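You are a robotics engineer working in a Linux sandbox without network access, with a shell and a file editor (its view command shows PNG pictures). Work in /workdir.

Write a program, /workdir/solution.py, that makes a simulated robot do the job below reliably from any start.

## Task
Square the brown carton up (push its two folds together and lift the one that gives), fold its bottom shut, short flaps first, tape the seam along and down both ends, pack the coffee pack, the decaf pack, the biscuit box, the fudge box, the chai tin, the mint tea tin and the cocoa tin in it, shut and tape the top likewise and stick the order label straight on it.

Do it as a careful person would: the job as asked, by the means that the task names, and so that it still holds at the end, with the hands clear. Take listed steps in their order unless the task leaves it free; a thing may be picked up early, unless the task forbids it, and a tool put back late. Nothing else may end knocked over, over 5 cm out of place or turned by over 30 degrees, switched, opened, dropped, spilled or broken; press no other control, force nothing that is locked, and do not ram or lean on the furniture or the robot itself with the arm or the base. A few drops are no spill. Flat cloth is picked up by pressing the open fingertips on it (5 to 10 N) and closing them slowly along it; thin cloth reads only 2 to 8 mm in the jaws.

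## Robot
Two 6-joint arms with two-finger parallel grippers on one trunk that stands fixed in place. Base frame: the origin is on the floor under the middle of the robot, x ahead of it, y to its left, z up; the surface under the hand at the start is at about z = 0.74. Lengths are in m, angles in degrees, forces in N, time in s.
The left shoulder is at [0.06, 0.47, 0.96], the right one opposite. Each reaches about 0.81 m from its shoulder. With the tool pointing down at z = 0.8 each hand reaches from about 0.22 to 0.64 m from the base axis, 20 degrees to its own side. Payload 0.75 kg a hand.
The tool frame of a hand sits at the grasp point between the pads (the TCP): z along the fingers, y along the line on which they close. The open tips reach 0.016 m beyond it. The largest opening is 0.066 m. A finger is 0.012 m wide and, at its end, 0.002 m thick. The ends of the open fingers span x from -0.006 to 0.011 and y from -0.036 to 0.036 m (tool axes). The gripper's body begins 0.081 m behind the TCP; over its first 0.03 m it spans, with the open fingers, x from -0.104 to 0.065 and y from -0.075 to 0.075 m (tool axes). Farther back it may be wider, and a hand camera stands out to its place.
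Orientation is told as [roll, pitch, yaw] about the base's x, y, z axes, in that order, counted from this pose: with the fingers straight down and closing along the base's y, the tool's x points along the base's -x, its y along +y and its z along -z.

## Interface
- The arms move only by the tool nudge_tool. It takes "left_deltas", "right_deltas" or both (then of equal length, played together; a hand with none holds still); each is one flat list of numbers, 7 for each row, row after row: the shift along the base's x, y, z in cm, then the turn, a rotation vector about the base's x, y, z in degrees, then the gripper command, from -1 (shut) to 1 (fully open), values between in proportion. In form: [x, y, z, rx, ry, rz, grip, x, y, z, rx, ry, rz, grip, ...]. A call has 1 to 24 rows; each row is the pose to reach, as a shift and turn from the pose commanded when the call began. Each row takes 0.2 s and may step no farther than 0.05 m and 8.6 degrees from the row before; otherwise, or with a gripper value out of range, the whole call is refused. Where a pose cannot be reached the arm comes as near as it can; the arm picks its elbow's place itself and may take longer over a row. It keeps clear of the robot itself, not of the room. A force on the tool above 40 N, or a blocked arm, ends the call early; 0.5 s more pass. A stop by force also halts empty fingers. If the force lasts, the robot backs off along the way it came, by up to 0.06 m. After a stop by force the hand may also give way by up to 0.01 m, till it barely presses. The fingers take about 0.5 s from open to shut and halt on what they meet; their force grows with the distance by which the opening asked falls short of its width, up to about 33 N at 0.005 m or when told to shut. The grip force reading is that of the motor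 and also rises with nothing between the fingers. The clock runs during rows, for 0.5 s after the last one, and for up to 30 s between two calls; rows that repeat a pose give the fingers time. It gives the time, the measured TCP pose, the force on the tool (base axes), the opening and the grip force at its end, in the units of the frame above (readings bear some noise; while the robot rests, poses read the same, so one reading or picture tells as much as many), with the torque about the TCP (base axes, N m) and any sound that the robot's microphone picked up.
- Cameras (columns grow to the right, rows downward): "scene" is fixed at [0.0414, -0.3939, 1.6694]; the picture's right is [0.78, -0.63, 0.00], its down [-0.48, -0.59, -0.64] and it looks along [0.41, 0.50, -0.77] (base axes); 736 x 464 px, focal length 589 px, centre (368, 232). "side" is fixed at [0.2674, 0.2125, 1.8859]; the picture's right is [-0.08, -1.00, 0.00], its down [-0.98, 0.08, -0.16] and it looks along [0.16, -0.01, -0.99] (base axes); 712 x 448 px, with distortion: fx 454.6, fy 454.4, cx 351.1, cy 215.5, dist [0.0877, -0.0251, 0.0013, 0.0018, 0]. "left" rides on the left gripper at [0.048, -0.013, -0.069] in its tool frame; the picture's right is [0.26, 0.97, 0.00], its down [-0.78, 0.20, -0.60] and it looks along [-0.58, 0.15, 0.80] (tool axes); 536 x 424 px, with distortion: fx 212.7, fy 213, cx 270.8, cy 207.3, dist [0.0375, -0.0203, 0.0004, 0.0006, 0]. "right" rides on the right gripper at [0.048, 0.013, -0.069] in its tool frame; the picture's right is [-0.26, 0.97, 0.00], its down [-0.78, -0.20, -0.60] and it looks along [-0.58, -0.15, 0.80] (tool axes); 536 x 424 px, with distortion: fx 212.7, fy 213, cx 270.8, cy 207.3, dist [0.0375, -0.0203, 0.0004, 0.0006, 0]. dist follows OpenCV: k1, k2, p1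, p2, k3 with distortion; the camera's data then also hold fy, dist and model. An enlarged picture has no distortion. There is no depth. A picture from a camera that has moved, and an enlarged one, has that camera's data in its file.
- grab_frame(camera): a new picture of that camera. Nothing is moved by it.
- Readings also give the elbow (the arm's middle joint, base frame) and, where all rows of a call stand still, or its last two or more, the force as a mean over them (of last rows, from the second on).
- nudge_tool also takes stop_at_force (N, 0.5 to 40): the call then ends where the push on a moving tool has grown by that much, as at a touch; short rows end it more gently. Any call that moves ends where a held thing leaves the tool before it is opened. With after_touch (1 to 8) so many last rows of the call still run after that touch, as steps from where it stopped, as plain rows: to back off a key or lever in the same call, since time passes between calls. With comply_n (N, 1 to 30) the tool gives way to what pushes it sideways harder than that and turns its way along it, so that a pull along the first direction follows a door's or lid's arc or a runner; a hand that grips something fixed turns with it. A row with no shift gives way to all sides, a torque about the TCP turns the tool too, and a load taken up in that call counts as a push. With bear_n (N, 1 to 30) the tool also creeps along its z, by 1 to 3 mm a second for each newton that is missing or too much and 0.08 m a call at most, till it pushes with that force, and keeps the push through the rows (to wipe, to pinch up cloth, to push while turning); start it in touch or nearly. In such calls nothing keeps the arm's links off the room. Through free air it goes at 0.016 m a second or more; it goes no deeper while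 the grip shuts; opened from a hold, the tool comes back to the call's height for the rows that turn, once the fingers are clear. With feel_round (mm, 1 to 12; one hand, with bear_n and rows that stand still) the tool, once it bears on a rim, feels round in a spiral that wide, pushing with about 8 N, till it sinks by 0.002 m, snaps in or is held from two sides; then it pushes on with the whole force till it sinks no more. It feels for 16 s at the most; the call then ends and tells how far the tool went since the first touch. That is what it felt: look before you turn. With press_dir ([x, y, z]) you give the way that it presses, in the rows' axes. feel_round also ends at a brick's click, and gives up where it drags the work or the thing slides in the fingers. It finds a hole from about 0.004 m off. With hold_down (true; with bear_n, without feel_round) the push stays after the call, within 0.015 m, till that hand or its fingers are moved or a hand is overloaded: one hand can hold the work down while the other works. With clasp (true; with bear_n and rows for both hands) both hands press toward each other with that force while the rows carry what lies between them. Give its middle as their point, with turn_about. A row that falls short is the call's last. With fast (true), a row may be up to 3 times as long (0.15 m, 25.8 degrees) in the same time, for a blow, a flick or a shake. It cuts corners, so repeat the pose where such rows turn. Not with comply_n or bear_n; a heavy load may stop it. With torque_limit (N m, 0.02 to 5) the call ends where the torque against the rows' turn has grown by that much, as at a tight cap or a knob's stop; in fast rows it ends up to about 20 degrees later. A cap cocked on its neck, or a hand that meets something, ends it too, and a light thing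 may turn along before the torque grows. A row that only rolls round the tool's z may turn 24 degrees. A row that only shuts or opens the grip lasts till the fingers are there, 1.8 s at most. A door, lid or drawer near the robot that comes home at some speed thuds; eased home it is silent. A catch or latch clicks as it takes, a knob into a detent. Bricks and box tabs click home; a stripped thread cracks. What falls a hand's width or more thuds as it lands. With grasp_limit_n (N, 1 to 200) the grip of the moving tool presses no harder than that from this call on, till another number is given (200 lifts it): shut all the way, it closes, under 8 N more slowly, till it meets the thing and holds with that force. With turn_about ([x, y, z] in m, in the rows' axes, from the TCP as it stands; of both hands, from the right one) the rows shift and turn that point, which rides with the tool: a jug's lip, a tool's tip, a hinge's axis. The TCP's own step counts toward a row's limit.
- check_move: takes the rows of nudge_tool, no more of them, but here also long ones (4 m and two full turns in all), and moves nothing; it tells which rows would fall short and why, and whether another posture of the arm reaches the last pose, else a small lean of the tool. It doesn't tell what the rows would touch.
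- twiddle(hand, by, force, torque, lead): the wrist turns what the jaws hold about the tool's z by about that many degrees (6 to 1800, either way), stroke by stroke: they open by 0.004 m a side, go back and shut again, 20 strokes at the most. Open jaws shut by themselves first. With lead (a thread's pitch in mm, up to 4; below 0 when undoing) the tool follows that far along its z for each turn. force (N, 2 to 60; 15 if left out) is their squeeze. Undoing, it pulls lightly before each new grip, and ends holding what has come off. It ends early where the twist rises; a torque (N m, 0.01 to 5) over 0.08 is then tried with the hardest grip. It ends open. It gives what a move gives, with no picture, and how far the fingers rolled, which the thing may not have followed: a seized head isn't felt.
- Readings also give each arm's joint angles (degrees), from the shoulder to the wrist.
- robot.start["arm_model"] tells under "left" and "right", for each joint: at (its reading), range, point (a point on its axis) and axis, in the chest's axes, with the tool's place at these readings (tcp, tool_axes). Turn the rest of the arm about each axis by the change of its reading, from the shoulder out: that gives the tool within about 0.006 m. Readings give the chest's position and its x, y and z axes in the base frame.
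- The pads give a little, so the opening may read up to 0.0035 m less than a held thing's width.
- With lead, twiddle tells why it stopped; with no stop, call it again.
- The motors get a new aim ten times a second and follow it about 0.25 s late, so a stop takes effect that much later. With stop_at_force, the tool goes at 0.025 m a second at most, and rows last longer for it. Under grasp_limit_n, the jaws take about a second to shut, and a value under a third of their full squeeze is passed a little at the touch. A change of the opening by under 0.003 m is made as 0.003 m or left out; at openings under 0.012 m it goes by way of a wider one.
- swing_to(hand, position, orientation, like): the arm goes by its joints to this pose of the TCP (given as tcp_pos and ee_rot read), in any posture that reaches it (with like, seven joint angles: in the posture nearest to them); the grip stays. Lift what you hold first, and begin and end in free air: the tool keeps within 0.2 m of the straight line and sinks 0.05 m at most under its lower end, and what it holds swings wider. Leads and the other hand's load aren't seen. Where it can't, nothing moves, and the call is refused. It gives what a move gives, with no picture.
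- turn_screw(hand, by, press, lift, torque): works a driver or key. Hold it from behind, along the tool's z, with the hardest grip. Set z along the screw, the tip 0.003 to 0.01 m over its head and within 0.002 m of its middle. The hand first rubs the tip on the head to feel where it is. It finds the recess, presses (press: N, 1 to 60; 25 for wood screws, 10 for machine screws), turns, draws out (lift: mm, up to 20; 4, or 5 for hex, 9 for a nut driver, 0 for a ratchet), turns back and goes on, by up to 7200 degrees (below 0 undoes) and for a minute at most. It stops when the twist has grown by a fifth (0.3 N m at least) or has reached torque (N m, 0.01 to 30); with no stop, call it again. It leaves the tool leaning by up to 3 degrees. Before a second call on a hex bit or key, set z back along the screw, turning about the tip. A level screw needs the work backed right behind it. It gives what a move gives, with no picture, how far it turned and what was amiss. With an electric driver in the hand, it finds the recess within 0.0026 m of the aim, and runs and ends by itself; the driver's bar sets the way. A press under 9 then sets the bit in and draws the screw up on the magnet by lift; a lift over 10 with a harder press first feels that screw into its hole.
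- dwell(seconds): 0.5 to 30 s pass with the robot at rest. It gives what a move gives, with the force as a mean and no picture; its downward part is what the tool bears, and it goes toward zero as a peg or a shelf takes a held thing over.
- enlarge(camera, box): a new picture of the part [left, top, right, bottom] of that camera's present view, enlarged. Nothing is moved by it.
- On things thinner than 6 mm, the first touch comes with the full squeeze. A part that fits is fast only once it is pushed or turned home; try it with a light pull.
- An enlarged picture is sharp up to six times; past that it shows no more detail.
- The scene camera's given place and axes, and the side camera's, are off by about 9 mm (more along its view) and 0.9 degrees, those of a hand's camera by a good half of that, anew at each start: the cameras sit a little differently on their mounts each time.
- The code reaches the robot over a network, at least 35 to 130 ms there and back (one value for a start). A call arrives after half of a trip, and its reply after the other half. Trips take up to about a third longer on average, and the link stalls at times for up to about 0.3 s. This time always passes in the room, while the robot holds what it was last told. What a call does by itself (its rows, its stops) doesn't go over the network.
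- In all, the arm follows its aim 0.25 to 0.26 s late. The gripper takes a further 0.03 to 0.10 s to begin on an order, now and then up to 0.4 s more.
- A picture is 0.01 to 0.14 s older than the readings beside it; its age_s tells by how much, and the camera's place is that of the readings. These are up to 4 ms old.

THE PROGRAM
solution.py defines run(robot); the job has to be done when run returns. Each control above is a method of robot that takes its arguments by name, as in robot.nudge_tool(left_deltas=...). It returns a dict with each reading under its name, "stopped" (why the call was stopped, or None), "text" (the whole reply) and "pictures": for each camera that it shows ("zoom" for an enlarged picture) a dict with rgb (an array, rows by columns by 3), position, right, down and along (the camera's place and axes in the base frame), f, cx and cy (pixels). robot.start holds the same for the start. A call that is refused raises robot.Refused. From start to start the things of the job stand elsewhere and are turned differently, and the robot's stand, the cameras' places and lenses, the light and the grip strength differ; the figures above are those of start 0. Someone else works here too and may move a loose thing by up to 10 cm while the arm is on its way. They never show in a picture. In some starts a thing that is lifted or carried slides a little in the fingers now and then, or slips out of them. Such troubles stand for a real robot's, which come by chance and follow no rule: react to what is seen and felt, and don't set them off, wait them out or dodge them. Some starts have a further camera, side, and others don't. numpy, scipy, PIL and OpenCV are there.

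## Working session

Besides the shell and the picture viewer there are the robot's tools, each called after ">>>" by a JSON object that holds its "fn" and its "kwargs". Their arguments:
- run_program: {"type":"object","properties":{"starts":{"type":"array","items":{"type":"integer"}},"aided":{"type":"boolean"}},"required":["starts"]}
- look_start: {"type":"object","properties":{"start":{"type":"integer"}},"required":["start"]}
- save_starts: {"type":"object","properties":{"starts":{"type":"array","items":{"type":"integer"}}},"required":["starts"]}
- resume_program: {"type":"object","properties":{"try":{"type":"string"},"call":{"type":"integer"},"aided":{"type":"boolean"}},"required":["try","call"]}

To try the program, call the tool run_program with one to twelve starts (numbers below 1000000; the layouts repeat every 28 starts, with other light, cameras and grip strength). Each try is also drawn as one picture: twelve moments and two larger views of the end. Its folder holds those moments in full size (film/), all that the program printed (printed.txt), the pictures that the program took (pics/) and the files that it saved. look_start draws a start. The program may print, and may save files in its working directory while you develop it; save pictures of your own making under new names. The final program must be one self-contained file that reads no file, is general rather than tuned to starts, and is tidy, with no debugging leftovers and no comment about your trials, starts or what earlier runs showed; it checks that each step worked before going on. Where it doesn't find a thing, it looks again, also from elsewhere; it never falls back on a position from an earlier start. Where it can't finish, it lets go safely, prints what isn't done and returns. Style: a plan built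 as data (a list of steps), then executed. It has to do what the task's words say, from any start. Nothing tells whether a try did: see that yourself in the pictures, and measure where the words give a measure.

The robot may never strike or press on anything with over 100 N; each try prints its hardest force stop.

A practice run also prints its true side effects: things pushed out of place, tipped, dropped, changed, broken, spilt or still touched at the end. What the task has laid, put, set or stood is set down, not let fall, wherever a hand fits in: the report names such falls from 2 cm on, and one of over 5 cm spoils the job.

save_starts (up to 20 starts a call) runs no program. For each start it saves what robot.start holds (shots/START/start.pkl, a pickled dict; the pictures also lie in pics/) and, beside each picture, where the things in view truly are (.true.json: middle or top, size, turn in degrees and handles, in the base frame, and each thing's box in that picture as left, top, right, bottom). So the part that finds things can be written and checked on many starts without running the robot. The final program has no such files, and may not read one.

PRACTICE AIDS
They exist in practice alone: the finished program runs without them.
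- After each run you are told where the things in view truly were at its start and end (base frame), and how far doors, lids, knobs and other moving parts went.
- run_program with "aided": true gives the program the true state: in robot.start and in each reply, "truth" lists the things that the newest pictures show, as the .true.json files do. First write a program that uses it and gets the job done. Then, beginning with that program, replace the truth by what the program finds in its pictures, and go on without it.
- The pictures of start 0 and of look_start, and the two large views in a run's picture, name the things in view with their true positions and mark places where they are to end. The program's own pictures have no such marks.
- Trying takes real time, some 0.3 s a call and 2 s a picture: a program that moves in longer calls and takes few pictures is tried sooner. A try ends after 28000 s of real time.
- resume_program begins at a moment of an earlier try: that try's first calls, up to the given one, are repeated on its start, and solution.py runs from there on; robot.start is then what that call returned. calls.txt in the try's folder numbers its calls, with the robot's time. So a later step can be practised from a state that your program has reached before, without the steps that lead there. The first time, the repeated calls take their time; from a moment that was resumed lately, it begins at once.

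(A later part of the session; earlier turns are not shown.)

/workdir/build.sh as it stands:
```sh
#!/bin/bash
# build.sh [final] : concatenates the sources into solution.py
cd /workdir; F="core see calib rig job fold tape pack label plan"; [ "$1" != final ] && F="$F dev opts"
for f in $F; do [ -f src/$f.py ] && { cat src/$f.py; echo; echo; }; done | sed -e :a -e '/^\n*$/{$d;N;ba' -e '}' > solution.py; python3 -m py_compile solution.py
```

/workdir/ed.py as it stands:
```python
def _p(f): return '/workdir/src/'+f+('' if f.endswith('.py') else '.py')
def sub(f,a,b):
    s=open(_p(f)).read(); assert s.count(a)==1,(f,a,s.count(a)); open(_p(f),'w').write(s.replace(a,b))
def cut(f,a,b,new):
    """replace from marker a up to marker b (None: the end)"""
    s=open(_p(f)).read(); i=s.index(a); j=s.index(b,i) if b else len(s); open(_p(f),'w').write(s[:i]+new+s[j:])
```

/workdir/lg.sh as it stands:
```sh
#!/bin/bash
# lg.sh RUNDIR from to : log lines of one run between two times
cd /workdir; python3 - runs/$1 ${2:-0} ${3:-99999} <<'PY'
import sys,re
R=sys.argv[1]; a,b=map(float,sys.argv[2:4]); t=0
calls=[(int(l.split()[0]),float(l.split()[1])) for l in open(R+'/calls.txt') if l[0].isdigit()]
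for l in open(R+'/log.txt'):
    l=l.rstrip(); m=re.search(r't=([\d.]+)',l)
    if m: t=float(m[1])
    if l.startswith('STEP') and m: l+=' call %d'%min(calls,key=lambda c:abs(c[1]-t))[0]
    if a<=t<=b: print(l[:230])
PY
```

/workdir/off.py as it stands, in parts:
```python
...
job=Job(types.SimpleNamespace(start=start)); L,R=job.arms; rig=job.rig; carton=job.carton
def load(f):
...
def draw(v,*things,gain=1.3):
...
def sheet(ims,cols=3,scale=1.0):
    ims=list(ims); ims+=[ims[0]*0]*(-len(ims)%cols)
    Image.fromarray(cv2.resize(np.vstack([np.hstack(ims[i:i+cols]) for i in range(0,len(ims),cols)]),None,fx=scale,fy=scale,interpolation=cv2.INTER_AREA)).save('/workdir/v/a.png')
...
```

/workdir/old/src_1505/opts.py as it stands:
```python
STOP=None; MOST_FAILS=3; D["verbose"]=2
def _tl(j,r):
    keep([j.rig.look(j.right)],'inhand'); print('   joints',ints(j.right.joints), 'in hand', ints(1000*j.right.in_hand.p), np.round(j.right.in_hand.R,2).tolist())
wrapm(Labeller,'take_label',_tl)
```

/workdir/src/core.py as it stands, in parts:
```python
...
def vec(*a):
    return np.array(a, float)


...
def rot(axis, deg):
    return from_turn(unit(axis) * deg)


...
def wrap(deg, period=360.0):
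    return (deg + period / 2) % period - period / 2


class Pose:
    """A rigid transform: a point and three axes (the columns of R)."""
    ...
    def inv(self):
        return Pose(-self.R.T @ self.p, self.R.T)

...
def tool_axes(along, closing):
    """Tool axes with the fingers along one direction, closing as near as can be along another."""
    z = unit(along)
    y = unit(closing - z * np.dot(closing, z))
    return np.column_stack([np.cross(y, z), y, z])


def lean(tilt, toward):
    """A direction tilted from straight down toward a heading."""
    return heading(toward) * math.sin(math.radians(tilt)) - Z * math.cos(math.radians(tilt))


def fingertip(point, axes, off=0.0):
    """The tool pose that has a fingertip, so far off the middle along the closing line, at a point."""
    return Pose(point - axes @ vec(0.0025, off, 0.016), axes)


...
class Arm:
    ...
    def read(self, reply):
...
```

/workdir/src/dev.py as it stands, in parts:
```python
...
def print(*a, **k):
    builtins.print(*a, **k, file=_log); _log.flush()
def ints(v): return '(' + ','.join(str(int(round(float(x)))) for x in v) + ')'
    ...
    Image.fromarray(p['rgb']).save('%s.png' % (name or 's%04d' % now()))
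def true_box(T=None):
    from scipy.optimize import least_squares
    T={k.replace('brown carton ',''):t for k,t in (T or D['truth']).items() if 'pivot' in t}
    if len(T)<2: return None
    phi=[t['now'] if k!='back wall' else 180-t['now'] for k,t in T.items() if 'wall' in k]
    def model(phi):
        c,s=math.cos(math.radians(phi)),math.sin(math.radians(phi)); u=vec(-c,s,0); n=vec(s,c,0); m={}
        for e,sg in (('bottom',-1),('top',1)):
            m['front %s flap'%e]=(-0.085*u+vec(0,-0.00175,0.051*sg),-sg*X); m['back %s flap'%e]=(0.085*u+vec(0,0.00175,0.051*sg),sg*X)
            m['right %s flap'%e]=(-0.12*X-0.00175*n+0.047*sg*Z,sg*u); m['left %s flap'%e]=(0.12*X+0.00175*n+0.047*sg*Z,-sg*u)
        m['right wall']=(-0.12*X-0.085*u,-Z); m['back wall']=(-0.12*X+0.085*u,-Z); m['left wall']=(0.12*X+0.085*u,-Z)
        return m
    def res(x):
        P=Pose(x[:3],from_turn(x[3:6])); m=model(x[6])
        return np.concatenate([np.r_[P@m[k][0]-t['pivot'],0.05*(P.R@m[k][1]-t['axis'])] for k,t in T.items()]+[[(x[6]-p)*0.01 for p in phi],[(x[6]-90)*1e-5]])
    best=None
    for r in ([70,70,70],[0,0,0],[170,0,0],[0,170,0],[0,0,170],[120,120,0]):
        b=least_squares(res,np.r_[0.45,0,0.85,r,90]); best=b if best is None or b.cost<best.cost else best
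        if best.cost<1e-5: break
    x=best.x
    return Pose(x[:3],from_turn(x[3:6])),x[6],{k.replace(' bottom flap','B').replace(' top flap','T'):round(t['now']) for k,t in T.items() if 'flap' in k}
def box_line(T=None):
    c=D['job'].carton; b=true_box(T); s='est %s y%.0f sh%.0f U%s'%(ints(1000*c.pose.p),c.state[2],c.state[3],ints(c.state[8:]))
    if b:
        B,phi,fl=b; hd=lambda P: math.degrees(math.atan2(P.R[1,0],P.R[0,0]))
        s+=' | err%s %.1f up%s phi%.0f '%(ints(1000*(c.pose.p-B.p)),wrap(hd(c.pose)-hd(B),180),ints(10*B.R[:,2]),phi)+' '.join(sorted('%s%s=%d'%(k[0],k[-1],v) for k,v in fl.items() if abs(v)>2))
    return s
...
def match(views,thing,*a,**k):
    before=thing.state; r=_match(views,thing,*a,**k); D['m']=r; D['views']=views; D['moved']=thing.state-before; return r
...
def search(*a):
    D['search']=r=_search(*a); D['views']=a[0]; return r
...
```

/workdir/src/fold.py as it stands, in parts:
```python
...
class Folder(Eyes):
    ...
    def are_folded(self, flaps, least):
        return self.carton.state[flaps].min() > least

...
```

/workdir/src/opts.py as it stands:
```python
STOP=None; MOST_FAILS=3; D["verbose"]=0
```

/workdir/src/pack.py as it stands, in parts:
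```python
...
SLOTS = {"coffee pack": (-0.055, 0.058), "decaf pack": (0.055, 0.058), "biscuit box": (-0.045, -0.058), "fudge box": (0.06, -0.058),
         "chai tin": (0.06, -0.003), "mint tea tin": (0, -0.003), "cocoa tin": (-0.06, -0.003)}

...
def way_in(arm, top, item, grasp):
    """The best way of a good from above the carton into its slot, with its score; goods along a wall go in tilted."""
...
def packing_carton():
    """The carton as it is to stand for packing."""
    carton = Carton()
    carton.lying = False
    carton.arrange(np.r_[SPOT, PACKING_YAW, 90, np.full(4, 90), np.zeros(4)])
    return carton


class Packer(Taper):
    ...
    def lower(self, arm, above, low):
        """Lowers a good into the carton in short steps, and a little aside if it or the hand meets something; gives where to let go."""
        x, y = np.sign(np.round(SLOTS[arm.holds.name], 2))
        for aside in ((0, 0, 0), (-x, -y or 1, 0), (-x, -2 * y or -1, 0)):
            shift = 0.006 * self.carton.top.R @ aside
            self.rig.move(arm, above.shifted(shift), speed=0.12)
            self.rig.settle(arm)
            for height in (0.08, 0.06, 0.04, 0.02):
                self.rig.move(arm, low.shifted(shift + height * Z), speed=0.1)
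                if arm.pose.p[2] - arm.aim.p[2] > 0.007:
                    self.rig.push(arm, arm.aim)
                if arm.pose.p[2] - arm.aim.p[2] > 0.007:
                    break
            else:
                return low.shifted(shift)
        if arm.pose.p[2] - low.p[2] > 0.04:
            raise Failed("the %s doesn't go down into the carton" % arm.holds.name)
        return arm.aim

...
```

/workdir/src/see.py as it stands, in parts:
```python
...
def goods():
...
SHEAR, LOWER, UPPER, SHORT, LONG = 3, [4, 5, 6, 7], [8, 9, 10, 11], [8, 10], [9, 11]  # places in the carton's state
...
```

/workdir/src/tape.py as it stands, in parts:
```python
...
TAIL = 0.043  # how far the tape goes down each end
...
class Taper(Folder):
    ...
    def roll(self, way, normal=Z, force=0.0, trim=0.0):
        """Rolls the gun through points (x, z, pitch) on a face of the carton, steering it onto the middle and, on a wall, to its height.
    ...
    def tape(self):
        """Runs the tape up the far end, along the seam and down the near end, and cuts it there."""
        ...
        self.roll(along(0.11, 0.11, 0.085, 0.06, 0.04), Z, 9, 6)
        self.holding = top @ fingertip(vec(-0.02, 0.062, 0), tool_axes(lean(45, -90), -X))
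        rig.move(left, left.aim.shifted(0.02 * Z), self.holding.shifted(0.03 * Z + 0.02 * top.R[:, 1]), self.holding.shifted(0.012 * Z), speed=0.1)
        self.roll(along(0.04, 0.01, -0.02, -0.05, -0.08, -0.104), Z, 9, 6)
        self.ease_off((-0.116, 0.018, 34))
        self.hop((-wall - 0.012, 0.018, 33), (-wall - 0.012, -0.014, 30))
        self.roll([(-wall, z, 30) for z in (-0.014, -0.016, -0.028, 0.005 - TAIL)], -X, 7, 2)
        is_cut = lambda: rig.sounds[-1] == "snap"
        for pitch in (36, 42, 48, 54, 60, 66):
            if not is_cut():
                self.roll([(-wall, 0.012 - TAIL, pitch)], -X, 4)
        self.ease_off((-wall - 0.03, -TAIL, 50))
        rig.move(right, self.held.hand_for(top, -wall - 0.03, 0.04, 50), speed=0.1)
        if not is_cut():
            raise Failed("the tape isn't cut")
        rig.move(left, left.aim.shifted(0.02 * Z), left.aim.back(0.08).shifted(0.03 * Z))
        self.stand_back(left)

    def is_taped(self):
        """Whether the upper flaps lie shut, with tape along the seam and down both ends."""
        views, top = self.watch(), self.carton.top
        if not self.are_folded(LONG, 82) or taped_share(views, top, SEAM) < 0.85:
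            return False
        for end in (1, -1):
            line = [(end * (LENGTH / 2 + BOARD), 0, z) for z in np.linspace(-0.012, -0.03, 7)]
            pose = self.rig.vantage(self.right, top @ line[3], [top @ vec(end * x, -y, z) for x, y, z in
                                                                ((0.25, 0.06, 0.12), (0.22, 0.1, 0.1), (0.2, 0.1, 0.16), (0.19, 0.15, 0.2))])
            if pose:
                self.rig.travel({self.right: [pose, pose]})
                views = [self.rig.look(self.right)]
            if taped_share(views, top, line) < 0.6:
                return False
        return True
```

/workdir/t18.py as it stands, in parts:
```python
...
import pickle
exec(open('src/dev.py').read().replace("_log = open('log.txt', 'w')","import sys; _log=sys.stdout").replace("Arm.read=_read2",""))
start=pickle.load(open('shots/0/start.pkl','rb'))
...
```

```bash
cd /workdir; ./lg.sh 179_start41 440 720 | grep -v 'confirm True\|watch\|shift' | cut -c1-170; ./lg.sh 179_start41 915 975 | cut -c1-150; cat > /tmp/a.py <<'EOF'
from off import *
ims=[]
fs=sorted(glob.glob('runs/179_start41/v*packed.pkl'))
for f in [fs[2],fs[-2],fs[-1]]+sorted(glob.glob('runs/179_start41/v094[0-6]*tape.pkl'))[-1:]+sorted(glob.glob('runs/179_start41/v09[67]*tape.pkl'))[-2:]:
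    V,d=load(f); ims+= [draw(V[0])]; print(f)
sheet(ims,3,0.95)
EOF
./py /tmp/a.py
```

```text
   lifted decaf pack t=447 left g(-23,0,32) z(41,0,-91) o47.8
   set down t=459.4 | l p(436,-50,787) e(-1,1,-2) r0.3 F(0,-1,3) o65.8
   inside True fit 0.65 at(53,54,-79) yaw 1 tilt 0
STEP 9.2 pack biscuit box t=472.2 call 288
   lifted biscuit box t=491 left g(2,0,28) z(0,0,-100) o43.2
   set down t=502.4 | l p(324,-38,780) e(-2,2,-6) r0.7 F(-4,4,2) o66.1
   inside True fit 0.54 at(-49,-54,-81) yaw 1 tilt 0
STEP 10.2 pack fudge box t=515.0 call 318
   lifted fudge box t=528 left g(2,0,26) z(0,0,-100) o43.5
   spare place fudge box (565,250,0)
   set down t=535.1 | l p(564,252,763) e(-3,2,-3) r0.6 F(-8,3,2) o66.1
   lifted fudge box t=547 left g(-4,0,26) z(41,0,-91) o43.5
   set down t=560.3 | l p(379,-113,785) e(1,0,2) r0.5 F(-6,10,2) o65.5
   inside True fit 0.82 at(48,-58,-82) yaw -1 tilt 0
STEP 11.2 pack chai tin t=572.7 call 361
   lifted chai tin t=588 left g(-7,0,33) z(54,0,-84) o47.6
   set down t=601.1 | l p(414,-95,786) e(0,-1,3) r0.5 F(-3,3,2) o55.4
   inside True fit 0.80 at(63,-5,-78) yaw 1 tilt 0
STEP 12.2 pack mint tea tin t=613.8 call 390
   lifted mint tea tin t=630 left g(-4,0,34) z(41,0,-91) o47.3
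   set down t=641.5 | l p(379,-48,784) e(0,1,0) r0.5 F(0,2,3) o56.3
   inside True fit 0.46 at(1,-4,-81) yaw 0 tilt 0
STEP 13.2 pack cocoa tin t=654.1 call 419
   lifted cocoa tin t=669 left g(2,0,34) z(0,0,-100) o47.6
   set down t=680.9 | l p(354,-15,793) e(4,-2,8) r1.2 F(-2,5,15) o57.4
  >> t=682.6 stopped in row 3 (left hand): the held thing left the tool; the commanded pose is now the measured one
   FAILED t=682.6 | l p(350,-10,834) e(0,0,0) r0.0 F(4,-6,1) o54.5 | r p(315,-307,1074) e(0,0,0) r0.0 F(2,0,1) o65.5
    est (382,-51,793) y-54 sh87 U(-1,1,1,1) | err(-3,1,0) -0.2 up(0,0,10) phi88 bB=90 fB=90 lB=90
pack the cocoa tin: stopped in row 3 (left hand): the held thing left the tool; the commanded pose is now the measured one
   recovered t=696
   inside True fit 0.71 at(-50,1,-65) yaw 0 tilt 36
STEP 16.4 put_gun  t=918.0 call 603
   check t=933 q0.79 gun (2,0,3) [-0.7  6.7  1.1] err (-2,0,2) yaw 0.2 tilt -0.1
   set down t=937.4 | r p(408,-452,767) e(-2,0,-4) r0.7 F(-2,-1,4) o51.6
   confirm True q0.89 tape(-2,0,0)
   watch t=946 m0.96 q0.92 n4 est (389,-53,793) y-21 sh87 U(87,87,87,82) | err(-3,0,1) -0.7 up(0,0,10) phi88 bT=90 fT=90 lT=90 rT=90
STEP 16.5 check false t=946.4 call 616
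   FAILED t=946.4 | l p(374,218,1066) e(-1,1,2) r1.1 F(7,-1,0) o65.8 | r p(373,-326,1067) e(-1,-2,2) r0.8 F(7,0,1) o65.8
    est (389,-53,793) y-21 sh87 U(87,87,87,82) | err(-3,0,1) -0.7 up(0,0,10) phi88 bT=90 fT=90 lT=90 rT=90
shut and tape the top: it didn't work
   watch t=959 m0.97 q0.93 n4 est (390,-53,793) y-21 sh87 U(85,86,86,87) | err(-2,0,1) -0.7 up(0,0,10) phi88 bT=90 fT=90 lT=90 rT=90
   recovered t=959
   watch t=965 m0.96 q0.93 n4 est (389,-53,793) y-21 sh87 U(84,85,86,87) | err(-3,0,1) -0.6 up(0,0,10) phi88 bT=90 fT=90 lT=90 rT=90
   taped share 1.00
   taped share 1.00
   taped share 1.00
STEP 17.0 take_label  t=974.8 call 639
   confirm True q0.85 orde(0,-2,89)
   has label True q0.00
runs/179_start41/v0510_packed.pkl
runs/179_start41/v0649_packed.pkl
runs/179_start41/v0701_packed.pkl
runs/179_start41/v0969_tape.pkl
runs/179_start41/v0974_tape.pkl
```

View /workdir/v/a.png

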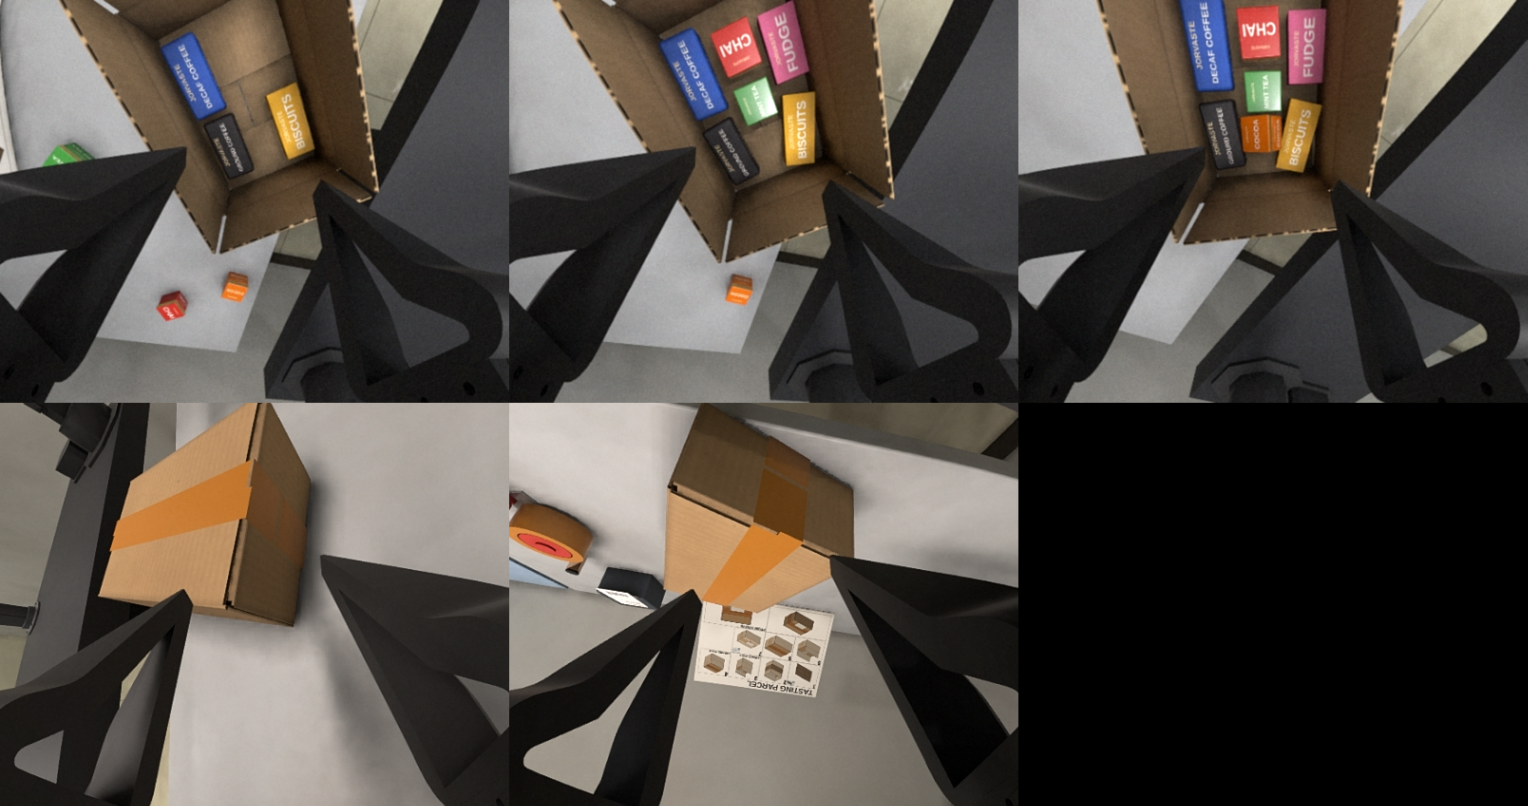

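```bash
cd /workdir; python3 - <<'EOF'
import glob,re,collections
import numpy as np
S=collections.defaultdict(list); E=collections.defaultdict(list)
for f in sorted(glob.glob('runs/1[67]*/log.txt')):
    if int(f[5:8])<160: continue
    name=None; last=None
    for l in open(f):
        m=re.match(r'STEP \d+\.2 pack (.*) t=',l)
        if m: name=m[1]
        m=re.search(r'set down.*e\((-?\d+),(-?\d+),(-?\d+)\).*F\((-?\d+),(-?\d+),(-?\d+)\)',l)
        if m: last=(int(m[3]),int(m[6]))
        m=re.search(r'inside \w+ fit \S+ at\((-?\d+),(-?\d+),(-?\d+)\) yaw (-?\d+) tilt (\d+)',l)
        if m and name: S[name].append([int(x) for x in m.groups()]); E[name].append(last)
for k,v in S.items():
    v=np.array(v); print(k,len(v)); print('  x',sorted(v[:,0].tolist())); print('  y',sorted(v[:,1].tolist())); print('  yaw',sorted(v[:,3].tolist()),'tilt',[t for t in v[:,4].tolist() if t>3]); e=np.array([x for x in E[k] if x]); print('  ez',e[:,0].min(),e[:,0].max(),'Fz',sorted(e[:,1].tolist())[-5:])
EOF
```

```text
coffee pack 17
  x [-51, -51, -50, -50, -49, -49, -49, -49, -49, -48, -48, -48, -47, -46, -45, -43, -32]
  y [47, 48, 50, 52, 52, 52, 52, 52, 53, 55, 55, 56, 56, 57, 57, 59, 60]
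  yaw [-4, -1, 0, 0, 0, 0, 0, 0, 0, 0, 0, 0, 0, 0, 0, 0, 1] tilt [4]
  ez -5 6 Fz [2, 2, 2, 2, 3]
decaf pack 17
  x [44, 44, 47, 47, 49, 50, 50, 50, 51, 51, 52, 53, 53, 53, 53, 54, 54]
  y [40, 44, 49, 49, 51, 51, 52, 53, 54, 54, 54, 55, 55, 57, 58, 58, 61]
  yaw [0, 0, 0, 0, 0, 0, 0, 1, 1, 1, 1, 2, 2, 8, 11, 13, 14] tilt [22, 21, 20, 20]
  ez -6 7 Fz [2, 2, 2, 3, 4]
biscuit box 17
  x [-55, -53, -50, -50, -49, -49, -48, -48, -47, -47, -47, -47, -46, -45, -44, -43, -43]
  y [-60, -59, -58, -57, -56, -56, -55, -55, -55, -54, -54, -54, -54, -53, -52, -52, -52]
  yaw [0, 0, 0, 0, 0, 0, 0, 0, 0, 0, 0, 0, 0, 0, 0, 1, 2] tilt []
  ez -6 4 Fz [2, 2, 2, 2, 3]
fudge box 17
  x [41, 48, 49, 52, 54, 55, 55, 55, 57, 58, 58, 59, 59, 59, 60, 63, 65]
  y [-60, -58, -58, -58, -58, -58, -57, -57, -56, -55, -55, -55, -54, -54, -53, -53, -52]
  yaw [-11, -3, -2, -1, -1, -1, -1, -1, 0, 0, 0, 0, 0, 0, 1, 1, 2] tilt [22]
  ez -3 9 Fz [2, 2, 3, 3, 3]
chai tin 17
  x [53, 55, 56, 57, 57, 58, 58, 59, 59, 59, 59, 60, 60, 60, 60, 63, 64]
  y [-8, -6, -6, -5, -4, -4, -4, -3, -3, -3, -3, -3, -2, -2, 0, 0, 2]
  yaw [0, 0, 0, 0, 0, 0, 0, 0, 0, 0, 0, 0, 0, 0, 0, 0, 1] tilt []
  ez -2 12 Fz [5, 6, 7, 9, 9]
mint tea tin 17
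  x [-12, -12, -11, -10, -10, -9, -8, -6, -6, -5, -5, -5, -3, -3, -2, -1, 1]
  y [-6, -5, -4, -3, -3, -3, -2, -2, -2, -1, -1, -1, -1, 0, 0, 0, 1]
  yaw [-1, -1, 0, 0, 0, 0, 0, 0, 0, 0, 0, 0, 0, 0, 1, 1, 1] tilt [4, 4]
  ez -3 5 Fz [4, 4, 4, 4, 4]
cocoa tin 17
  x [-55, -54, -53, -51, -50, -50, -50, -49, -49, -48, -47, -46, -45, -45, -45, -43, -40]
  y [-5, -5, -5, -4, -4, -3, -2, -2, -2, -1, -1, -1, -1, 0, 0, 0, 1]
  yaw [-2, -1, -1, 0, 0, 0, 0, 0, 0, 0, 0, 1, 1, 1, 1, 1, 2] tilt [36]
  ez -5 8 Fz [3, 4, 4, 9, 15]
```

```bash
cd /workdir; cat > /tmp/a.py <<'EOF'
from off import *
import re
src=open('src/dev.py').read(); exec(src[src.index('def true_box'):src.index('def box_line')])
for r in sorted(glob.glob('runs/174_*')+glob.glob('runs/179_*')):
    fs=sorted(glob.glob(r+'/v*packed.pkl')); out=[]
    seq=[pickle.load(open(f,'rb')) for f in fs]
    def frame(d):
        t=d['truth']['brown carton inside']; return t
    def row(d,names):
        T=d['truth']; c=T.get('brown carton inside'); 
        B=Pose(c.get('centre',c.get('top')),rot(Z,wrap(c['yaw']+55,180)-55))
        return ' '.join('%s%s'%(n[:3],ints([*(1000*(B.inv()@vec(*T[n]['centre'])))[:2],wrap(T[n]['yaw']-c['yaw'],90)]))+('T%d'%T[n]['tilt'] if T[n]['tilt']>5 else '') for n in names)
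    print(r[5:],row(seq[-1],SLOTS),'| before last:',row(seq[-2],['mint tea tin']))
EOF
./py /tmp/a.py
```

```text
174_start28 cof(-47,58,3) dec(59,61,0) bis(-46,-63,0) fud(63,-62,0) cha(63,-4,-1) min(11,-3,2) coc(-39,-4,1) | before last: min(0,-2,1)
174_start29 cof(-47,59,0) dec(57,61,0) bis(-44,-61,-2) fud(67,-62,-1) cha(62,-1,-1) min(0,-3,-1) coc(-51,-4,-1) | before last: min(0,-3,0)
174_start30 cof(-46,59,2) dec(54,61,0) bis(-50,-59,-3) fud(63,-61,1) cha(59,-2,-1) min(11,-3,-1) coc(-38,-3,-1) | before last: min(-8,-2,1)
174_start31 cof(-49,60,2) dec(55,61,0) bis(-48,-59,-3) fud(60,-62,0) cha(58,-3,0) min(1,-1,1) coc(-50,-2,0) | before last: min(1,-1,1)
174_start34 cof(-46,61,0) dec(58,61,0) bis(-51,-58,-5) fud(61,-62,0) cha(63,-4,0) min(9,1,0) coc(-44,0,2) | before last: min(-4,0,1)
174_start38 cof(-47,58,2) dec(59,54,-8) bis(-46,-63,0) fud(58,-63,0) cha(61,-6,0) min(11,-4,1) coc(-42,-5,0) | before last: min(-3,-2,1)
179_start35 cof(-45,60,0) dec(56,59,-1) bis(-54,-59,-5) fud(51,-64,0) cha(60,-7,-1) min(8,-4,-1) coc(-44,-1,-1) | before last: min(-6,-3,-1)
179_start36 cof(-47,56,5) dec(54,61,0) bis(-42,-61,-1) fud(63,-62,0) cha(62,-3,0) min(7,-6,0) coc(-44,-4,2) | before last: min(-7,-6,-1)
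179_start37 cof(-47,61,0) dec(52,57,-1) bis(-53,-59,-4) fud(60,-60,-1) cha(63,-3,1) min(3,-1,0) coc(-48,0,0) | before last: min(-10,-1,0)
179_start39 cof(-44,58,3) dec(65,57,3) bis(-43,-61,-2) fud(58,-63,0) cha(59,-9,-1) min(5,-5,0) coc(-47,-5,1) | before last: min(-3,-5,0)
179_start40 cof(-51,58,2) dec(54,60,0) bis(-46,-61,-2) fud(53,-63,-1) cha(62,-2,-1) min(10,-2,4) coc(-48,-1,-3) | before last: min(-7,-1,0)
179_start41 cof(-49,57,5) dec(58,58,0) bis(-57,-51,-15) fud(51,-62,-1) cha(67,-4,1) min(6,-4,-1) coc(-47,2,-1)T36 | before last: min(4,-4,1)
```

```bash
cd /workdir; cat > /tmp/a.py <<'EOF'
from off import *
top=packing_carton().top
for name,xs in (('biscuit box',(-0.045,-0.053)),('mint tea tin',(0,0.005)),('chai tin',(0.06,0.064)),('cocoa tin',(-0.06,))):
    item=job.goods[name]; spare=0.4*(item.size[0]-item.size[1])
    for x in xs:
        SLOTS[name]=(x,SLOTS[name][1])
        for arm in job.arms:
            out=[]
            for along in sorted({0.0,-spare,spare}):
                for tilt in (0,-12,12,-24,24,-33,33,-41,41,-48,48):
                    g=fingertip(vec(along,0,item.size[2]-0.018),tool_axes(lean(tilt,0),Y)); w=way_in(arm,top,item,g)
                    if w: out.append('%d/%d:%.0f@%d'%(1000*along,tilt,w[0],round(1000*(top.inv()@w[1][-1]@g.inv()).p[0])))
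            print(name[:5],x,arm.name[0],len(out),' '.join(out))
EOF
./py /tmp/a.py
```

```text
biscu -0.045 l 3 0/0:12@-45 22/0:8@-53 22/12:11@-45
biscu -0.045 r 11 -22/-12:7@-37 -22/12:10@-45 -22/-24:8@-45 -22/24:9@-45 0/0:5@-37 0/-12:10@-45 0/-24:8@-45 0/24:9@-45 22/0:8@-45 22/-12:11@-45 22/24:8@-37
biscu -0.053 l 3 0/0:11@-45 22/0:10@-61 22/12:10@-45
biscu -0.053 r 9 -22/-12:6@-45 -22/12:9@-45 -22/-24:8@-53 -22/24:9@-53 0/-12:9@-53 0/-24:8@-53 0/24:9@-53 22/0:7@-53 22/-12:11@-53
mint  0 l 2 0/12:10@-8 0/24:11@0
mint  0 r 3 0/0:11@0 0/12:11@0 0/24:11@0
mint  0.005 l 2 0/12:9@-3 0/24:11@5
mint  0.005 r 3 0/0:11@5 0/12:11@5 0/24:11@5
chai  0.06 l 2 0/24:6@52 0/33:11@60
chai  0.06 r 6 0/0:8@52 0/-12:11@60 0/-24:10@60 0/24:11@60 0/-33:11@60 0/33:11@60
chai  0.064 l 3 0/24:5@56 0/33:11@64 0/41:10@72
chai  0.064 r 6 0/-12:11@64 0/-24:11@64 0/24:9@56 0/-33:11@64 0/33:10@72 0/41:9@72
cocoa -0.06 l 1 0/0:8@-52
cocoa -0.06 r 6 0/0:8@-52 0/-12:10@-60 0/-24:11@-60 0/24:11@-60 0/-33:11@-60 0/33:11@-60
```

```bash
cd /workdir; cat > /tmp/e.py <<'EOF'
from ed import *
sub('pack','"chai tin": (0.06, -0.003), "mint tea tin": (0, -0.003)','"chai tin": (0.063, -0.003), "mint tea tin": (0.005, -0.003)')
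sub('pack','x, y = np.sign(np.round(SLOTS[arm.holds.name], 2))','x, y = np.round(np.array(SLOTS[arm.holds.name]) / 0.06)')
sub('tape','''        for pitch in (36, 42, 48, 54, 60, 66):
            if not is_cut():
                self.roll([(-wall, 0.012 - TAIL, pitch)], -X, 4)''','''        for pitch, force in ((36, 4), (42, 4), (48, 4), (53, 5), (58, 6.5), (63, 8), (66, 9.5), (66, 11)):
            if not is_cut():
                self.roll([(-wall, 0.012 - TAIL, pitch)], -X, force)''')
sub('tape','self.are_folded(LONG, 82)','self.are_folded(LONG, 77)')
EOF
./py /tmp/e.py; sed -i "s/(('biscuit box',(-0.045,-0.053)),.*)):/(('chai tin',(0.063,)),):/" /tmp/a.py; ./py /tmp/a.py; echo 'STOP=(5,4); MOST_FAILS=3; D["verbose"]=1' > src/opts.py; ./build.sh; cat src/fold.py
```

```text
chai  0.063 l 3 0/24:6@55 0/33:11@63 0/41:10@71
chai  0.063 r 6 0/-12:11@63 0/-24:11@63 0/24:9@55 0/-33:11@63 0/33:11@63 0/41:10@71
# ---------------------------------------------------------------- the job: the carton


def on_flap(top, outward, along, fold, radius, off=0.0):
    """A point on an upper flap's outer face, or so far off it, and that face's normal; `outward` tells which flap."""
    hinge = outward * (vec(LENGTH, WIDTH, 0) + BOARD) / 2 + along + Z * (HINGES[int(outward[1] != 0)] - HINGES[1])
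    c, s = math.cos(math.radians(fold)), math.sin(math.radians(fold))
    normal = outward * c + Z * s
    return top @ (hinge + radius * (Z * c - outward * s) + (BOARD + off) * normal), top.R @ normal


def pinch(flap, along, depth, skew, roll):
    """The tool pose that has a flap between the pads, so far from its free edge."""
    return flap.pose @ Pose((along, 0, FLAP - depth), tool_axes(rot(Y, skew) @ -Z, roll * Y))


class Folder(Eyes):
    """Squares, moves, folds and turns the carton."""

    def square(self):
        """Pushes the flat carton's folds together, raises the one that gives and creases the tube open.

        It gives only to a push between its two layers, so the fingertips find their height from the table.
        On the way up the right jaws narrow, till they sit on the corner and can press it down.
        """
        rig, left, right, carton = self.rig, self.left, self.right, self.carton
        base = lambda: Pose(vec(*carton.state[:2], TABLE), rot(Z, carton.state[2]))

        def fence(shear, x):
            up = np.interp(shear, [62, 100], [0, 0.065])
            axes = tool_axes(lean(np.interp(shear, [30, 62, 100], [18, 24, 58]), -90), Y)
            return base() @ fingertip(vec(x, 0.124 - up / math.tan(math.radians(shear)), 0.004 + up), axes, -0.004)

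        first = FLAT if carton.state[SHEAR] < 6 else min(carton.state[SHEAR], 80)
        width = lambda shear: np.interp(shear, [max(first, 30), max(first + 10, 70)], [0.066, 0.014])

        def straddle(shear, forward, up=0.0):
            fold = vec(0, -0.117, 0.003 + up) - WIDTH * rot(X, -shear) @ Y
            return base() @ fingertip(fold, rot(X, np.interp(shear, [10, 90], [15, 40])) @ tool_axes(lean(forward, 0), Y), -width(shear) / 2)

        def plan():
            across, room = base().R[:, 1], rig.clearance(left, 0.008, self.obstacles(carton)[1:])
            stand = lambda x: fence(first, x).shifted(0.008 * across + 0.003 * Z)
            places = [(less(ease(left, [stand(x), fence(100, x)], room), 100 * abs(x)), x) for x in (0, -0.015, 0.015, -0.03, 0.03)]
            if all(score is None for score, _ in places):
                self.fetch(min(self.goods.values(), key=lambda item: item.gap(stand(0).p)))
                return plan()
            x = best_of(places, "hold the carton's fold")
            forward = best_of([(less(ease(right, [straddle(s, f) for s in (FLAT, 60, 133)], enough=5), abs(f - 8) / 10), f)
                               for f in (0, 8, 15, 22, 30, 38)], "reach the carton's fold")
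            return {left: [stand(x).shifted(0.075 * Z)], right: [straddle(first, forward).shifted(0.07 * Z - 0.026 * across)]}, (x, forward)

        def squeeze(*shears):
            """Takes the fingers along with the folds; gives how far they are apart in the end."""
            rig.follow({left: [fence(s, x) for s in shears], right: [straddle(s, forward, up) for s in shears]}, speed=0.07, touching=self.arms,
                       grips={right: [jaws(width(s)) for s in shears]},
                       loads={left: [-0.85 * (push(s) @ across) * across - np.interp(s, [55, 62], [4, 0]) * Z for s in shears],
                              right: [push(s) for s in shears]})
            return norm(left.pose @ vec(0.0025, 0, 0.016) - right.pose @ vec(0.0025, -0.033, 0.016))

        x, forward = self.approach(carton, plan)
        across, up = base().R[:, 1], (0.001, 0.0025, -0.0005, 0.001)[self.attempt] if first == FLAT else 0.0
        ready = {left: fence(first, x).shifted(0.008 * across + 0.003 * Z), right: straddle(first, forward).shifted(-0.026 * across)}
        push = lambda s: (base().R @ unit(LENGTH * Y + WIDTH * rot(X, -s) @ Y) * np.interp(s, [FLAT, 5, 10, 20, 45, 90], [6, 21, 21, 15, 8, 3])
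                          - np.interp(s, [80, 100], [0, 6]) * Z)
        rig.grip(left, 0.008, grasp_limit_n=200)
        rig.follow({arm: [pose] for arm, pose in ready.items()}, speed=0.1)
        rig.settle(left, right, within=0.003)
        if first == FLAT:
            rig.follow({left: [ready[left].shifted(-0.005 * Z)], right: [ready[right].shifted(-0.011 * Z)]},
                       loads=dict.fromkeys(self.arms, -2 * Z), speed=0.03, touching=self.arms)
            up += (right.pose @ vec(0.0025, -0.033, 0.016))[2] - TABLE - 0.006 * math.sin(math.radians(forward))
            for gap in (0.026, 0.02, 0.014, 0.008):
                rig.move(right, straddle(first, forward, up).shifted(-gap * across), speed=0.03)
        rig.follow({left: [fence(first, x)], right: [straddle(first, forward, up)]}, loads={left: -4 * Z}, speed=0.03, touching=self.arms)
        apart = squeeze(first, first)
        if first == FLAT and not 0.005 < apart - squeeze(5, 10, 20, 30) < 0.026:
            squeeze(20, 10, first)
            rig.follow({arm: [pose, pose.shifted(0.08 * Z)] for arm, pose in ready.items()}, touching=self.arms)
            raise Failed("the fold doesn't give")
        squeeze(*[s for s in (10, 20, 30, 40, 50, 55, 62, 70, 80, 90, 100) if s > (30 if first == FLAT else first)])
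        rig.push(left, left.aim.shifted(0.02 * across), left.aim.shifted(0.14 * across + 0.06 * Z), speed=0.2)
        rig.push(right, *[straddle(s, forward) for s in (110, 120, 133)], load=[push(s) for s in (110, 120, 133)], speed=0.07)
        rig.wait(8)
        rig.push(right, *[straddle(s, forward) for s in (125, 115, 105, 95, 85)], load=np.outer([-5, -5, -4, -2, 0], Z), speed=0.08)
        rig.move(right, right.aim.back(0.06))
        carton.expect(SHEAR, 88)
        self.watch()

    def is_square(self):
        return abs(self.carton.state[SHEAR] - 90) < 10

    def carry_by_flap(self, options, way, what):
        """Pinches a flap in the easiest of some manners and takes the carton along a way.

        A manner is (cost, arm, flap, how far the pinch may bend it at first, along, depth, skew, roll).
        """
        rig, carton = self.rig, self.carton
        hover = lambda pose, distance: pose.back(distance).shifted(0.02 * Z)

        def plan():
            scored, around = [], self.obstacles(carton)
            for cost, arm, number, bend, *manner in options:
                flap = carton.pieces[number]
                pose = pinch(flap, *manner)
                first = pose.turned(flap.pose.R[:, 0], bend)
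                poses = [place @ carton.pose.inv() @ pose for place in way()]
                score = ease(arm, [hover(first, 0.06), first] + poses + [poses[-1].back(0.06)], enough=4)
                beside = [block for piece in carton.pieces[4:] if piece is not flap for block in piece.bulk()]
                if score and ease(arm, [first], rig.clearance(arm, 0.045, beside)) and ease(arm, poses, rig.clearance(arm, 0.045, around)):
                    scored.append((score - cost, (arm, first, pose)))
            arm, first, _ = choice = best_of(scored, what)
            return {arm: [hover(first, 0.045)]}, choice

        arm, first, pose = self.approach(carton, plan)
        rig.move(arm, first, speed=0.08, grip=jaws(0.045))
        if rig.grip(arm, 0, grasp_limit_n=200) < 0.0008:
            raise Failed("the flap isn't between the fingers")
        rig.push(arm, *[place @ carton.pose.inv() @ pose for place in way()], speed=0.1, spin=35)
        rig.grip(arm, 0.04, hold=2)
        rig.move(arm, arm.aim.back(0.06))

    def stand_up(self):
        """Stands the tube on the work spot with its bottom flaps up."""
        carton = self.carton
        end = Pose(vec(*SPOT, TABLE + HINGES[1] + FLAP), np.column_stack([Y, X, -Z]))
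        half = vec(LENGTH / 2 + BOARD, WIDTH / 2 + BOARD, HINGES[1] + FLAP)

        def way():
            poses = [carton.pose.toward(end, t) for t in np.linspace(0, 1, 17)]
            return [Pose(vec(*pose.p[:2], TABLE + np.abs(pose.R[2]) @ half + 0.04), pose.R) for pose in poses] + [end]

        self.carry_by_flap([(abs(skew - 30) / 10 + 80 * along - bend / 4, arm, LOWER[1], bend, -arm.side * along, 0.012, -arm.side * skew, roll)
                            for arm, bend, along, skew, roll in product(self.arms, (0, -8, -14), (0, 0.025, 0.06), (30, 45), (1, -1))],
                           way, "stand the carton up")
        carton.lying = False
        carton.arrange(np.r_[SPOT, 90, 90, np.zeros(8)])
        self.watch()

    def is_standing(self):
        return not self.carton.lying

    def shift(self, yaw, lift):
        """Brings the carton onto the work spot at a yaw, by an upright long flap."""
        carton = self.carton
        end = lambda: Pose(vec(*SPOT, carton.pose.p[2]), rot(Z, yaw))
        way = lambda: [carton.pose.toward(end(), t).shifted(lift * Z) for t in np.linspace(0, 1, 7)] + [end()]
        for _ in range(4):
            if carton.pose.is_near(end(), 0.015, 5) or self.are_folded(LONG, 25):
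                return
            self.carry_by_flap([(abs(skew) / 20 + abs(carton.state[flap]) / 3, arm, flap, 0, 0, 0.016, skew, roll) for arm in self.arms
                                for flap in LONG for skew in (0, -20, 20, -35, 35) for roll in (1, -1)], way, "move the carton")
            carton.expect([0, 1, 2], [*SPOT, yaw])
            self.watch()
        raise Failed("the carton doesn't get to the work spot")

    def fold_short(self, most, slants):
        """Folds both short flaps in, past level, and holds them there till the creases keep them down."""
        rig, carton = self.rig, self.carton

        def hand(arm, fold, off=0.0):
            top = carton.top.turned(Z, 180 * (carton.state[2] < 0))
            point, normal = on_flap(top, arm.side * X, -0.042 * Y, fold, 0.055, off)
            slant = np.tan(np.radians([np.interp(fold, [0, most], slants), 25]))
            return fingertip(point, top.R @ tool_axes(-vec(arm.side * slant[0], slant[1], 1), X)), normal

        def sweep(folds, force):
            rig.follow({arm: [hand(arm, fold)[0] for fold in folds] for arm in self.arms}, speed=0.08, touching=self.arms,
                       loads={arm: [-force(fold) * hand(arm, fold)[1] for fold in folds] for arm in self.arms})

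        first = lambda: min(0, *carton.state[SHORT])
        self.approach(carton, lambda: ({arm: [hand(arm, first(), 0.03)[0].shifted(0.06 * Z)] for arm in self.arms}, None))
        rig.follow({arm: [arm.aim] * 3 + [hand(arm, first(), 0.014)[0]] for arm in self.arms}, grips=dict.fromkeys(self.arms, -1), grasp_limit_n=200)
        rig.settle(*self.arms, within=0.003)
        sweep(np.linspace(first(), most, 14), lambda fold: np.interp(fold, [0, 70], [0, 6.5]))
        rig.wait(8)
        sweep(np.linspace(most - 15, most / 2, 5), lambda fold: np.interp(fold, [most / 2 + 15, most - 15], [0, 3]))
        rig.follow({arm: [arm.aim.shifted(0.14 * Z)] for arm in self.arms})
        carton.expect(SHORT, 0.61 * most)
        self.watch()

    def are_folded(self, flaps, least):
        return self.carton.state[flaps].min() > least

    def trap_short(self):
        """Wedges the springy short flaps down and folds one long flap over them, which then keeps them in."""
        rig, left, right, carton = self.rig, self.left, self.right, self.carton
        wedge = lambda: carton.top @ fingertip(vec(0.052, 0.015, -0.008), rot(Y, -20) @ tool_axes(lean(12, 90), -X), -0.034)

        def hand(fold):
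            pose = max((fingertip(vec(0.097, (WIDTH + BOARD) / 2, 0.055), tool_axes(lean(45, 180), roll * Y)) for roll in (1, -1)), key=lambda p: p.R[2, 0])
            return carton.top @ pose.turned(X, fold, Y * (WIDTH + BOARD) / 2)

        first = lambda: hand(carton.state[LONG[0]])
        self.approach(carton, lambda: ({left: [wedge().shifted(0.14 * Z)], right: [first().back(0.065)]}, None))
        rig.follow({left: [wedge().shifted(0.06 * Z)], right: [first()]}, speed=0.08, grips={right: jaws(0.033)})
        if rig.grip(right, 0, grasp_limit_n=200) < 0.0008:
            raise Failed("the flap isn't between the fingers")
        rig.push(left, wedge(), load=-3 * Z)
        rig.push(right, *map(hand, (10, 20, 30, 45)), load=-4 * Z, spin=25)
        rig.push(left, wedge().shifted(0.14 * Z), wedge().shifted(0.15 * Z + 0.1 * Y), speed=0.12)
        rig.push(right, hand(55), hand(70), load=-4 * Z, spin=25)
        rig.wait(4)
        rig.push(right, hand(55), hand(40), spin=25)
        rig.grip(right, 0.033, hold=2)
        rig.move(right, hand(40).back(0.07))
        carton.expect(LONG[0], 40)
        self.watch()

    def fold_long(self):
        """Folds both long flaps shut; the left hand stays on them, a finger on each.

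        Stiff flaps are folded together, each backing the other; one that is creased is pinned down first.
        """
        rig, left, right, carton = self.rig, self.left, self.right, self.carton

        def hand(arm, share, off=0.0):
            first = carton.state[LONG[arm is right]]
            fold = np.interp(share, [0, 1], [np.interp(first, [-90, 0, 8, 48], [-90, 0, 0, 38]), 90])
            point, normal = on_flap(carton.top, arm.side * Y, X * (-0.027 if arm is left else -0.05), fold, np.interp(fold, [0, 45], [0.076, 0.064]), off)
            axes = carton.top.R @ tool_axes(lean(45 if arm is left else 52, -90 * arm.side), -X)
            return fingertip(point, axes, -0.033 * (arm is left)), normal * np.clip(0.2 + 4.5 * share, 0, 1)

        def sweep(shares, forces):
            rig.follow({arm: [hand(arm, share)[0] for share in shares[arm]] for arm in self.arms}, speed=0.06, touching=self.arms,
                       loads={arm: [-force * hand(arm, share)[1] for share in shares[arm]] for arm, force in zip(self.arms, forces)})

        self.approach(carton, lambda: ({arm: [hand(arm, 0, 0.04)[0].shifted(0.04 * Z)] for arm in self.arms}, None))
        rig.follow({arm: [arm.aim] * 2 + [hand(arm, 0, 0.014)[0]] for arm in self.arms}, grips={right: -1}, grasp_limit_n=200)
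        rig.settle(left, right, within=0.003)
        before, shares = carton.pose, np.linspace(0, 1, 10)
        if carton.state[LONG[0]] > 20:
            sweep({left: shares, right: [0]}, (7, 0))
            sweep({left: [1], right: shares}, (14, 7))
        else:
            sweep({left: shares, right: shares}, (7, 7))
        pivot = left.aim @ vec(0.0025, -0.033, 0.016)
        way = [left.aim.turned(carton.top.R[:, 1], 7, pivot).turned(Z, turn, pivot) for turn in (0, 13, 26, 38)] + [left.aim.turned(Z, 38, pivot)]
        rig.push(left, *way, load=np.outer([-7, -7, -7, -7, -15], Z), spin=25)
        self.holding = left.aim
        rig.move(right, right.aim.shifted(0.015 * Z), right.aim.back(0.12).shifted(0.03 * Z))
        carton.expect(UPPER, 90)
        self.watch(right)
        if not (self.are_folded(LONG, 80) and before.is_near(carton.pose, 0.02, 6)):
            raise Failed("a long flap isn't held down")

    def turn_over(self):
        """Takes the carton between two fingertips below its middle, so that its weight helps as they roll it over, and sets it down."""
        rig, carton = self.rig, self.carton

        def hand(arm, x, height, roll, off=0.0):
            along = lean(79, -90 * arm.side)
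            axes = tool_axes(along, rot(along, roll * arm.side) @ (-arm.side * X))
            return carton.pose @ fingertip(vec(x, arm.side * (WIDTH / 2 + BOARD + off), TABLE + height - carton.pose.p[2]), axes)

        def go(*way, force=6.0, **options):
            rig.follow({arm: [hand(arm, *point) for point in way] for arm in self.arms}, speed=0.1, touching=self.arms,
                       loads={arm: -arm.side * force * carton.pose.R[:, 1] for arm in self.arms}, **options)

        self.approach(carton, lambda: ({arm: [hand(arm, 0.012, 0.15, -55, 0.06)] for arm in self.arms}, None))
        rig.follow({arm: [arm.aim] * 3 + [hand(arm, 0.012, 0.101, -55, 0.012)] for arm in self.arms}, grips=dict.fromkeys(self.arms, -1), grasp_limit_n=200)
        rig.settle(*self.arms)
        go((0.012, 0.101, -55), hold=1)
        go((0.012, 0.21, -55))
        go((0.027, 0.21, 20), (0.042, 0.21, 90))
        go((0.042, 0.15, 90), hold=4)
        go((0.002, 0.12, 110), (-0.018, 0.0905, 130))
        go((-0.018, 0.0905, 130, 0.005), (-0.018, 0.11, 130, 0.04), (-0.018, 0.16, 130, 0.06), force=0.0)

    def is_open_side_up(self):
        """Whether the carton stands with its taped side out of sight."""
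        carton = self.carton
        carton.expect(LOWER + UPPER, [90] * 4 + [0] * 4)
        if taped_share(self.watch(), carton.top.shifted((FLAP - BOARD) * Z), SEAM) > 0.5:
            carton.expect(LOWER + UPPER, [0] * 4 + [90] * 4)
        return not self.are_folded(LONG, 45)
```

>>> {"fn": "resume_program", "kwargs": {"try": "179_start37", "call": 120, "aided": true}}

```text
start 37: the program ran to its end; ended at 282 s after 44 calls; force stops 1, the hardest at 40 N; side effects: tp gun is still touched; picture: runs/180_start37/film.png
truly, at the start (base frame, m): brown carton middle [0.413, 0.019, 0.742], turned -91.0 degrees; coffee pack middle [0.328, 0.225, 0.757], turned -6.0 degrees; brown carton inside top [0.369, 0.019, 0.828], turned -91.0 degrees; decaf pack middle [0.419, 0.219, 0.757], turned -88.0 degrees; biscuit box middle [0.539, 0.229, 0.755], turned 94.0 degrees; fudge box middle [0.476, 0.345, 0.754], turned 92.0 degrees; chai tin middle [0.347, 0.406, 0.758], turned -111.0 degrees; mint tea tin middle [0.659, 0.369, 0.758], turned -123.0 degrees; cocoa tin middle [0.562, 0.368, 0.758], turned -120.0 degrees; order label middle [0.73, -0.354, 0.815], turned -76.0 degrees; brown carton front bottom flap middle [0.319, 0.02, 0.742], turned to 0.0 degrees (shut 90.0, open 0.0); brown carton left bottom flap middle [0.324, 0.055, 0.749], turned to 0.0 degrees (shut 90.0, open 0.0); brown carton back bottom flap middle [0.318, -0.15, 0.752], turned to 0.0 degrees (shut 90.0, open 0.0); brown carton left wall middle [0.414, 0.054, 0.749], turned to 2.0 degrees (shut 90.0, open 0.0); brown carton back wall middle [0.411, -0.151, 0.752], turned to 178.0 degrees (shut 90.0, open 0.0); brown carton front top flap middle [0.507, 0.018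, 0.742], turned to 0.0 degrees (shut 90.0, open 0.0)
truly, at the end (base frame, m): brown carton middle [0.421, 0.028, 0.876], turned 163.0 degrees; coffee pack middle [0.328, 0.225, 0.757], turned -6.0 degrees; brown carton inside top [0.395, -0.055, 0.921], turned 163.0 degrees; decaf pack middle [0.43, 0.221, 0.757], turned -82.0 degrees; biscuit box middle [0.539, 0.229, 0.755], turned 94.0 degrees; fudge box middle [0.476, 0.345, 0.754], turned 92.0 degrees; chai tin middle [0.347, 0.406, 0.758], turned -111.0 degrees; mint tea tin middle [0.659, 0.369, 0.758], turned -123.0 degrees; cocoa tin middle [0.562, 0.368, 0.758], turned -120.0 degrees; order label middle [0.73, -0.354, 0.815], turned -76.0 degrees; red tape gun middle [0.181, 0.018, 1.104], turned -19.0 degrees; brown carton front bottom flap middle [0.408, -0.013, 0.927], turned to 90.3 degrees (shut 90.0, open 0.0); brown carton right bottom flap middle [0.316, -0.032, 0.922], turned to 91.6 degrees (shut 90.0, open 0.0); brown carton right wall middle [0.275, -0.018, 0.876], turned to 87.8 degrees (shut 90.0, open 0.0); brown carton left bottom flap middle [0.467, -0.076, 0.921], turned to 93.1 degrees (shut 90.0, open 0.0); brown carton back bottom flap middle [0.376, -0.095, 0.927], turned to 90.3 degrees (shut 90.0, open 0.0)
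truly, parts that move: brown carton front bottom flap turns from 90 (shut) to 0 (open) degrees: 0 at the start, 0 to 90.3 on the way, 90.3 at the end; brown carton left bottom flap turns from 90 (shut) to 0 (open) degrees: 0 at the start, 0 to 153.6 on the way, 93.1 at the end; brown carton back bottom flap turns from 90 (shut) to 0 (open) degrees: 0 at the start, -0.4 to 90.3 on the way, 90.3 at the end; brown carton left wall turns from 90 (shut) to 0 (open) degrees: 2 at the start, 2 to 135 on the way, 87.8 at the end; brown carton back wall turns from 90 (shut) to 0 (open) degrees: 178 at the start, 45 to 178 on the way, 92.2 at the end; brown carton front top flap turns from 90 (shut) to 0 (open) degrees: 0 at the start, 0 to 2.7 on the way, 2 at the end; brown carton left top flap turns from 90 (shut) to 0 (open) degrees: 0 at the start, 0 to 0 on the way, -0 at the end; brown carton back top flap turns from 90 (shut) to 0 (open) degrees: 0 at the start, -0.2 to 1.6 on the way, -0.2 at the end
```

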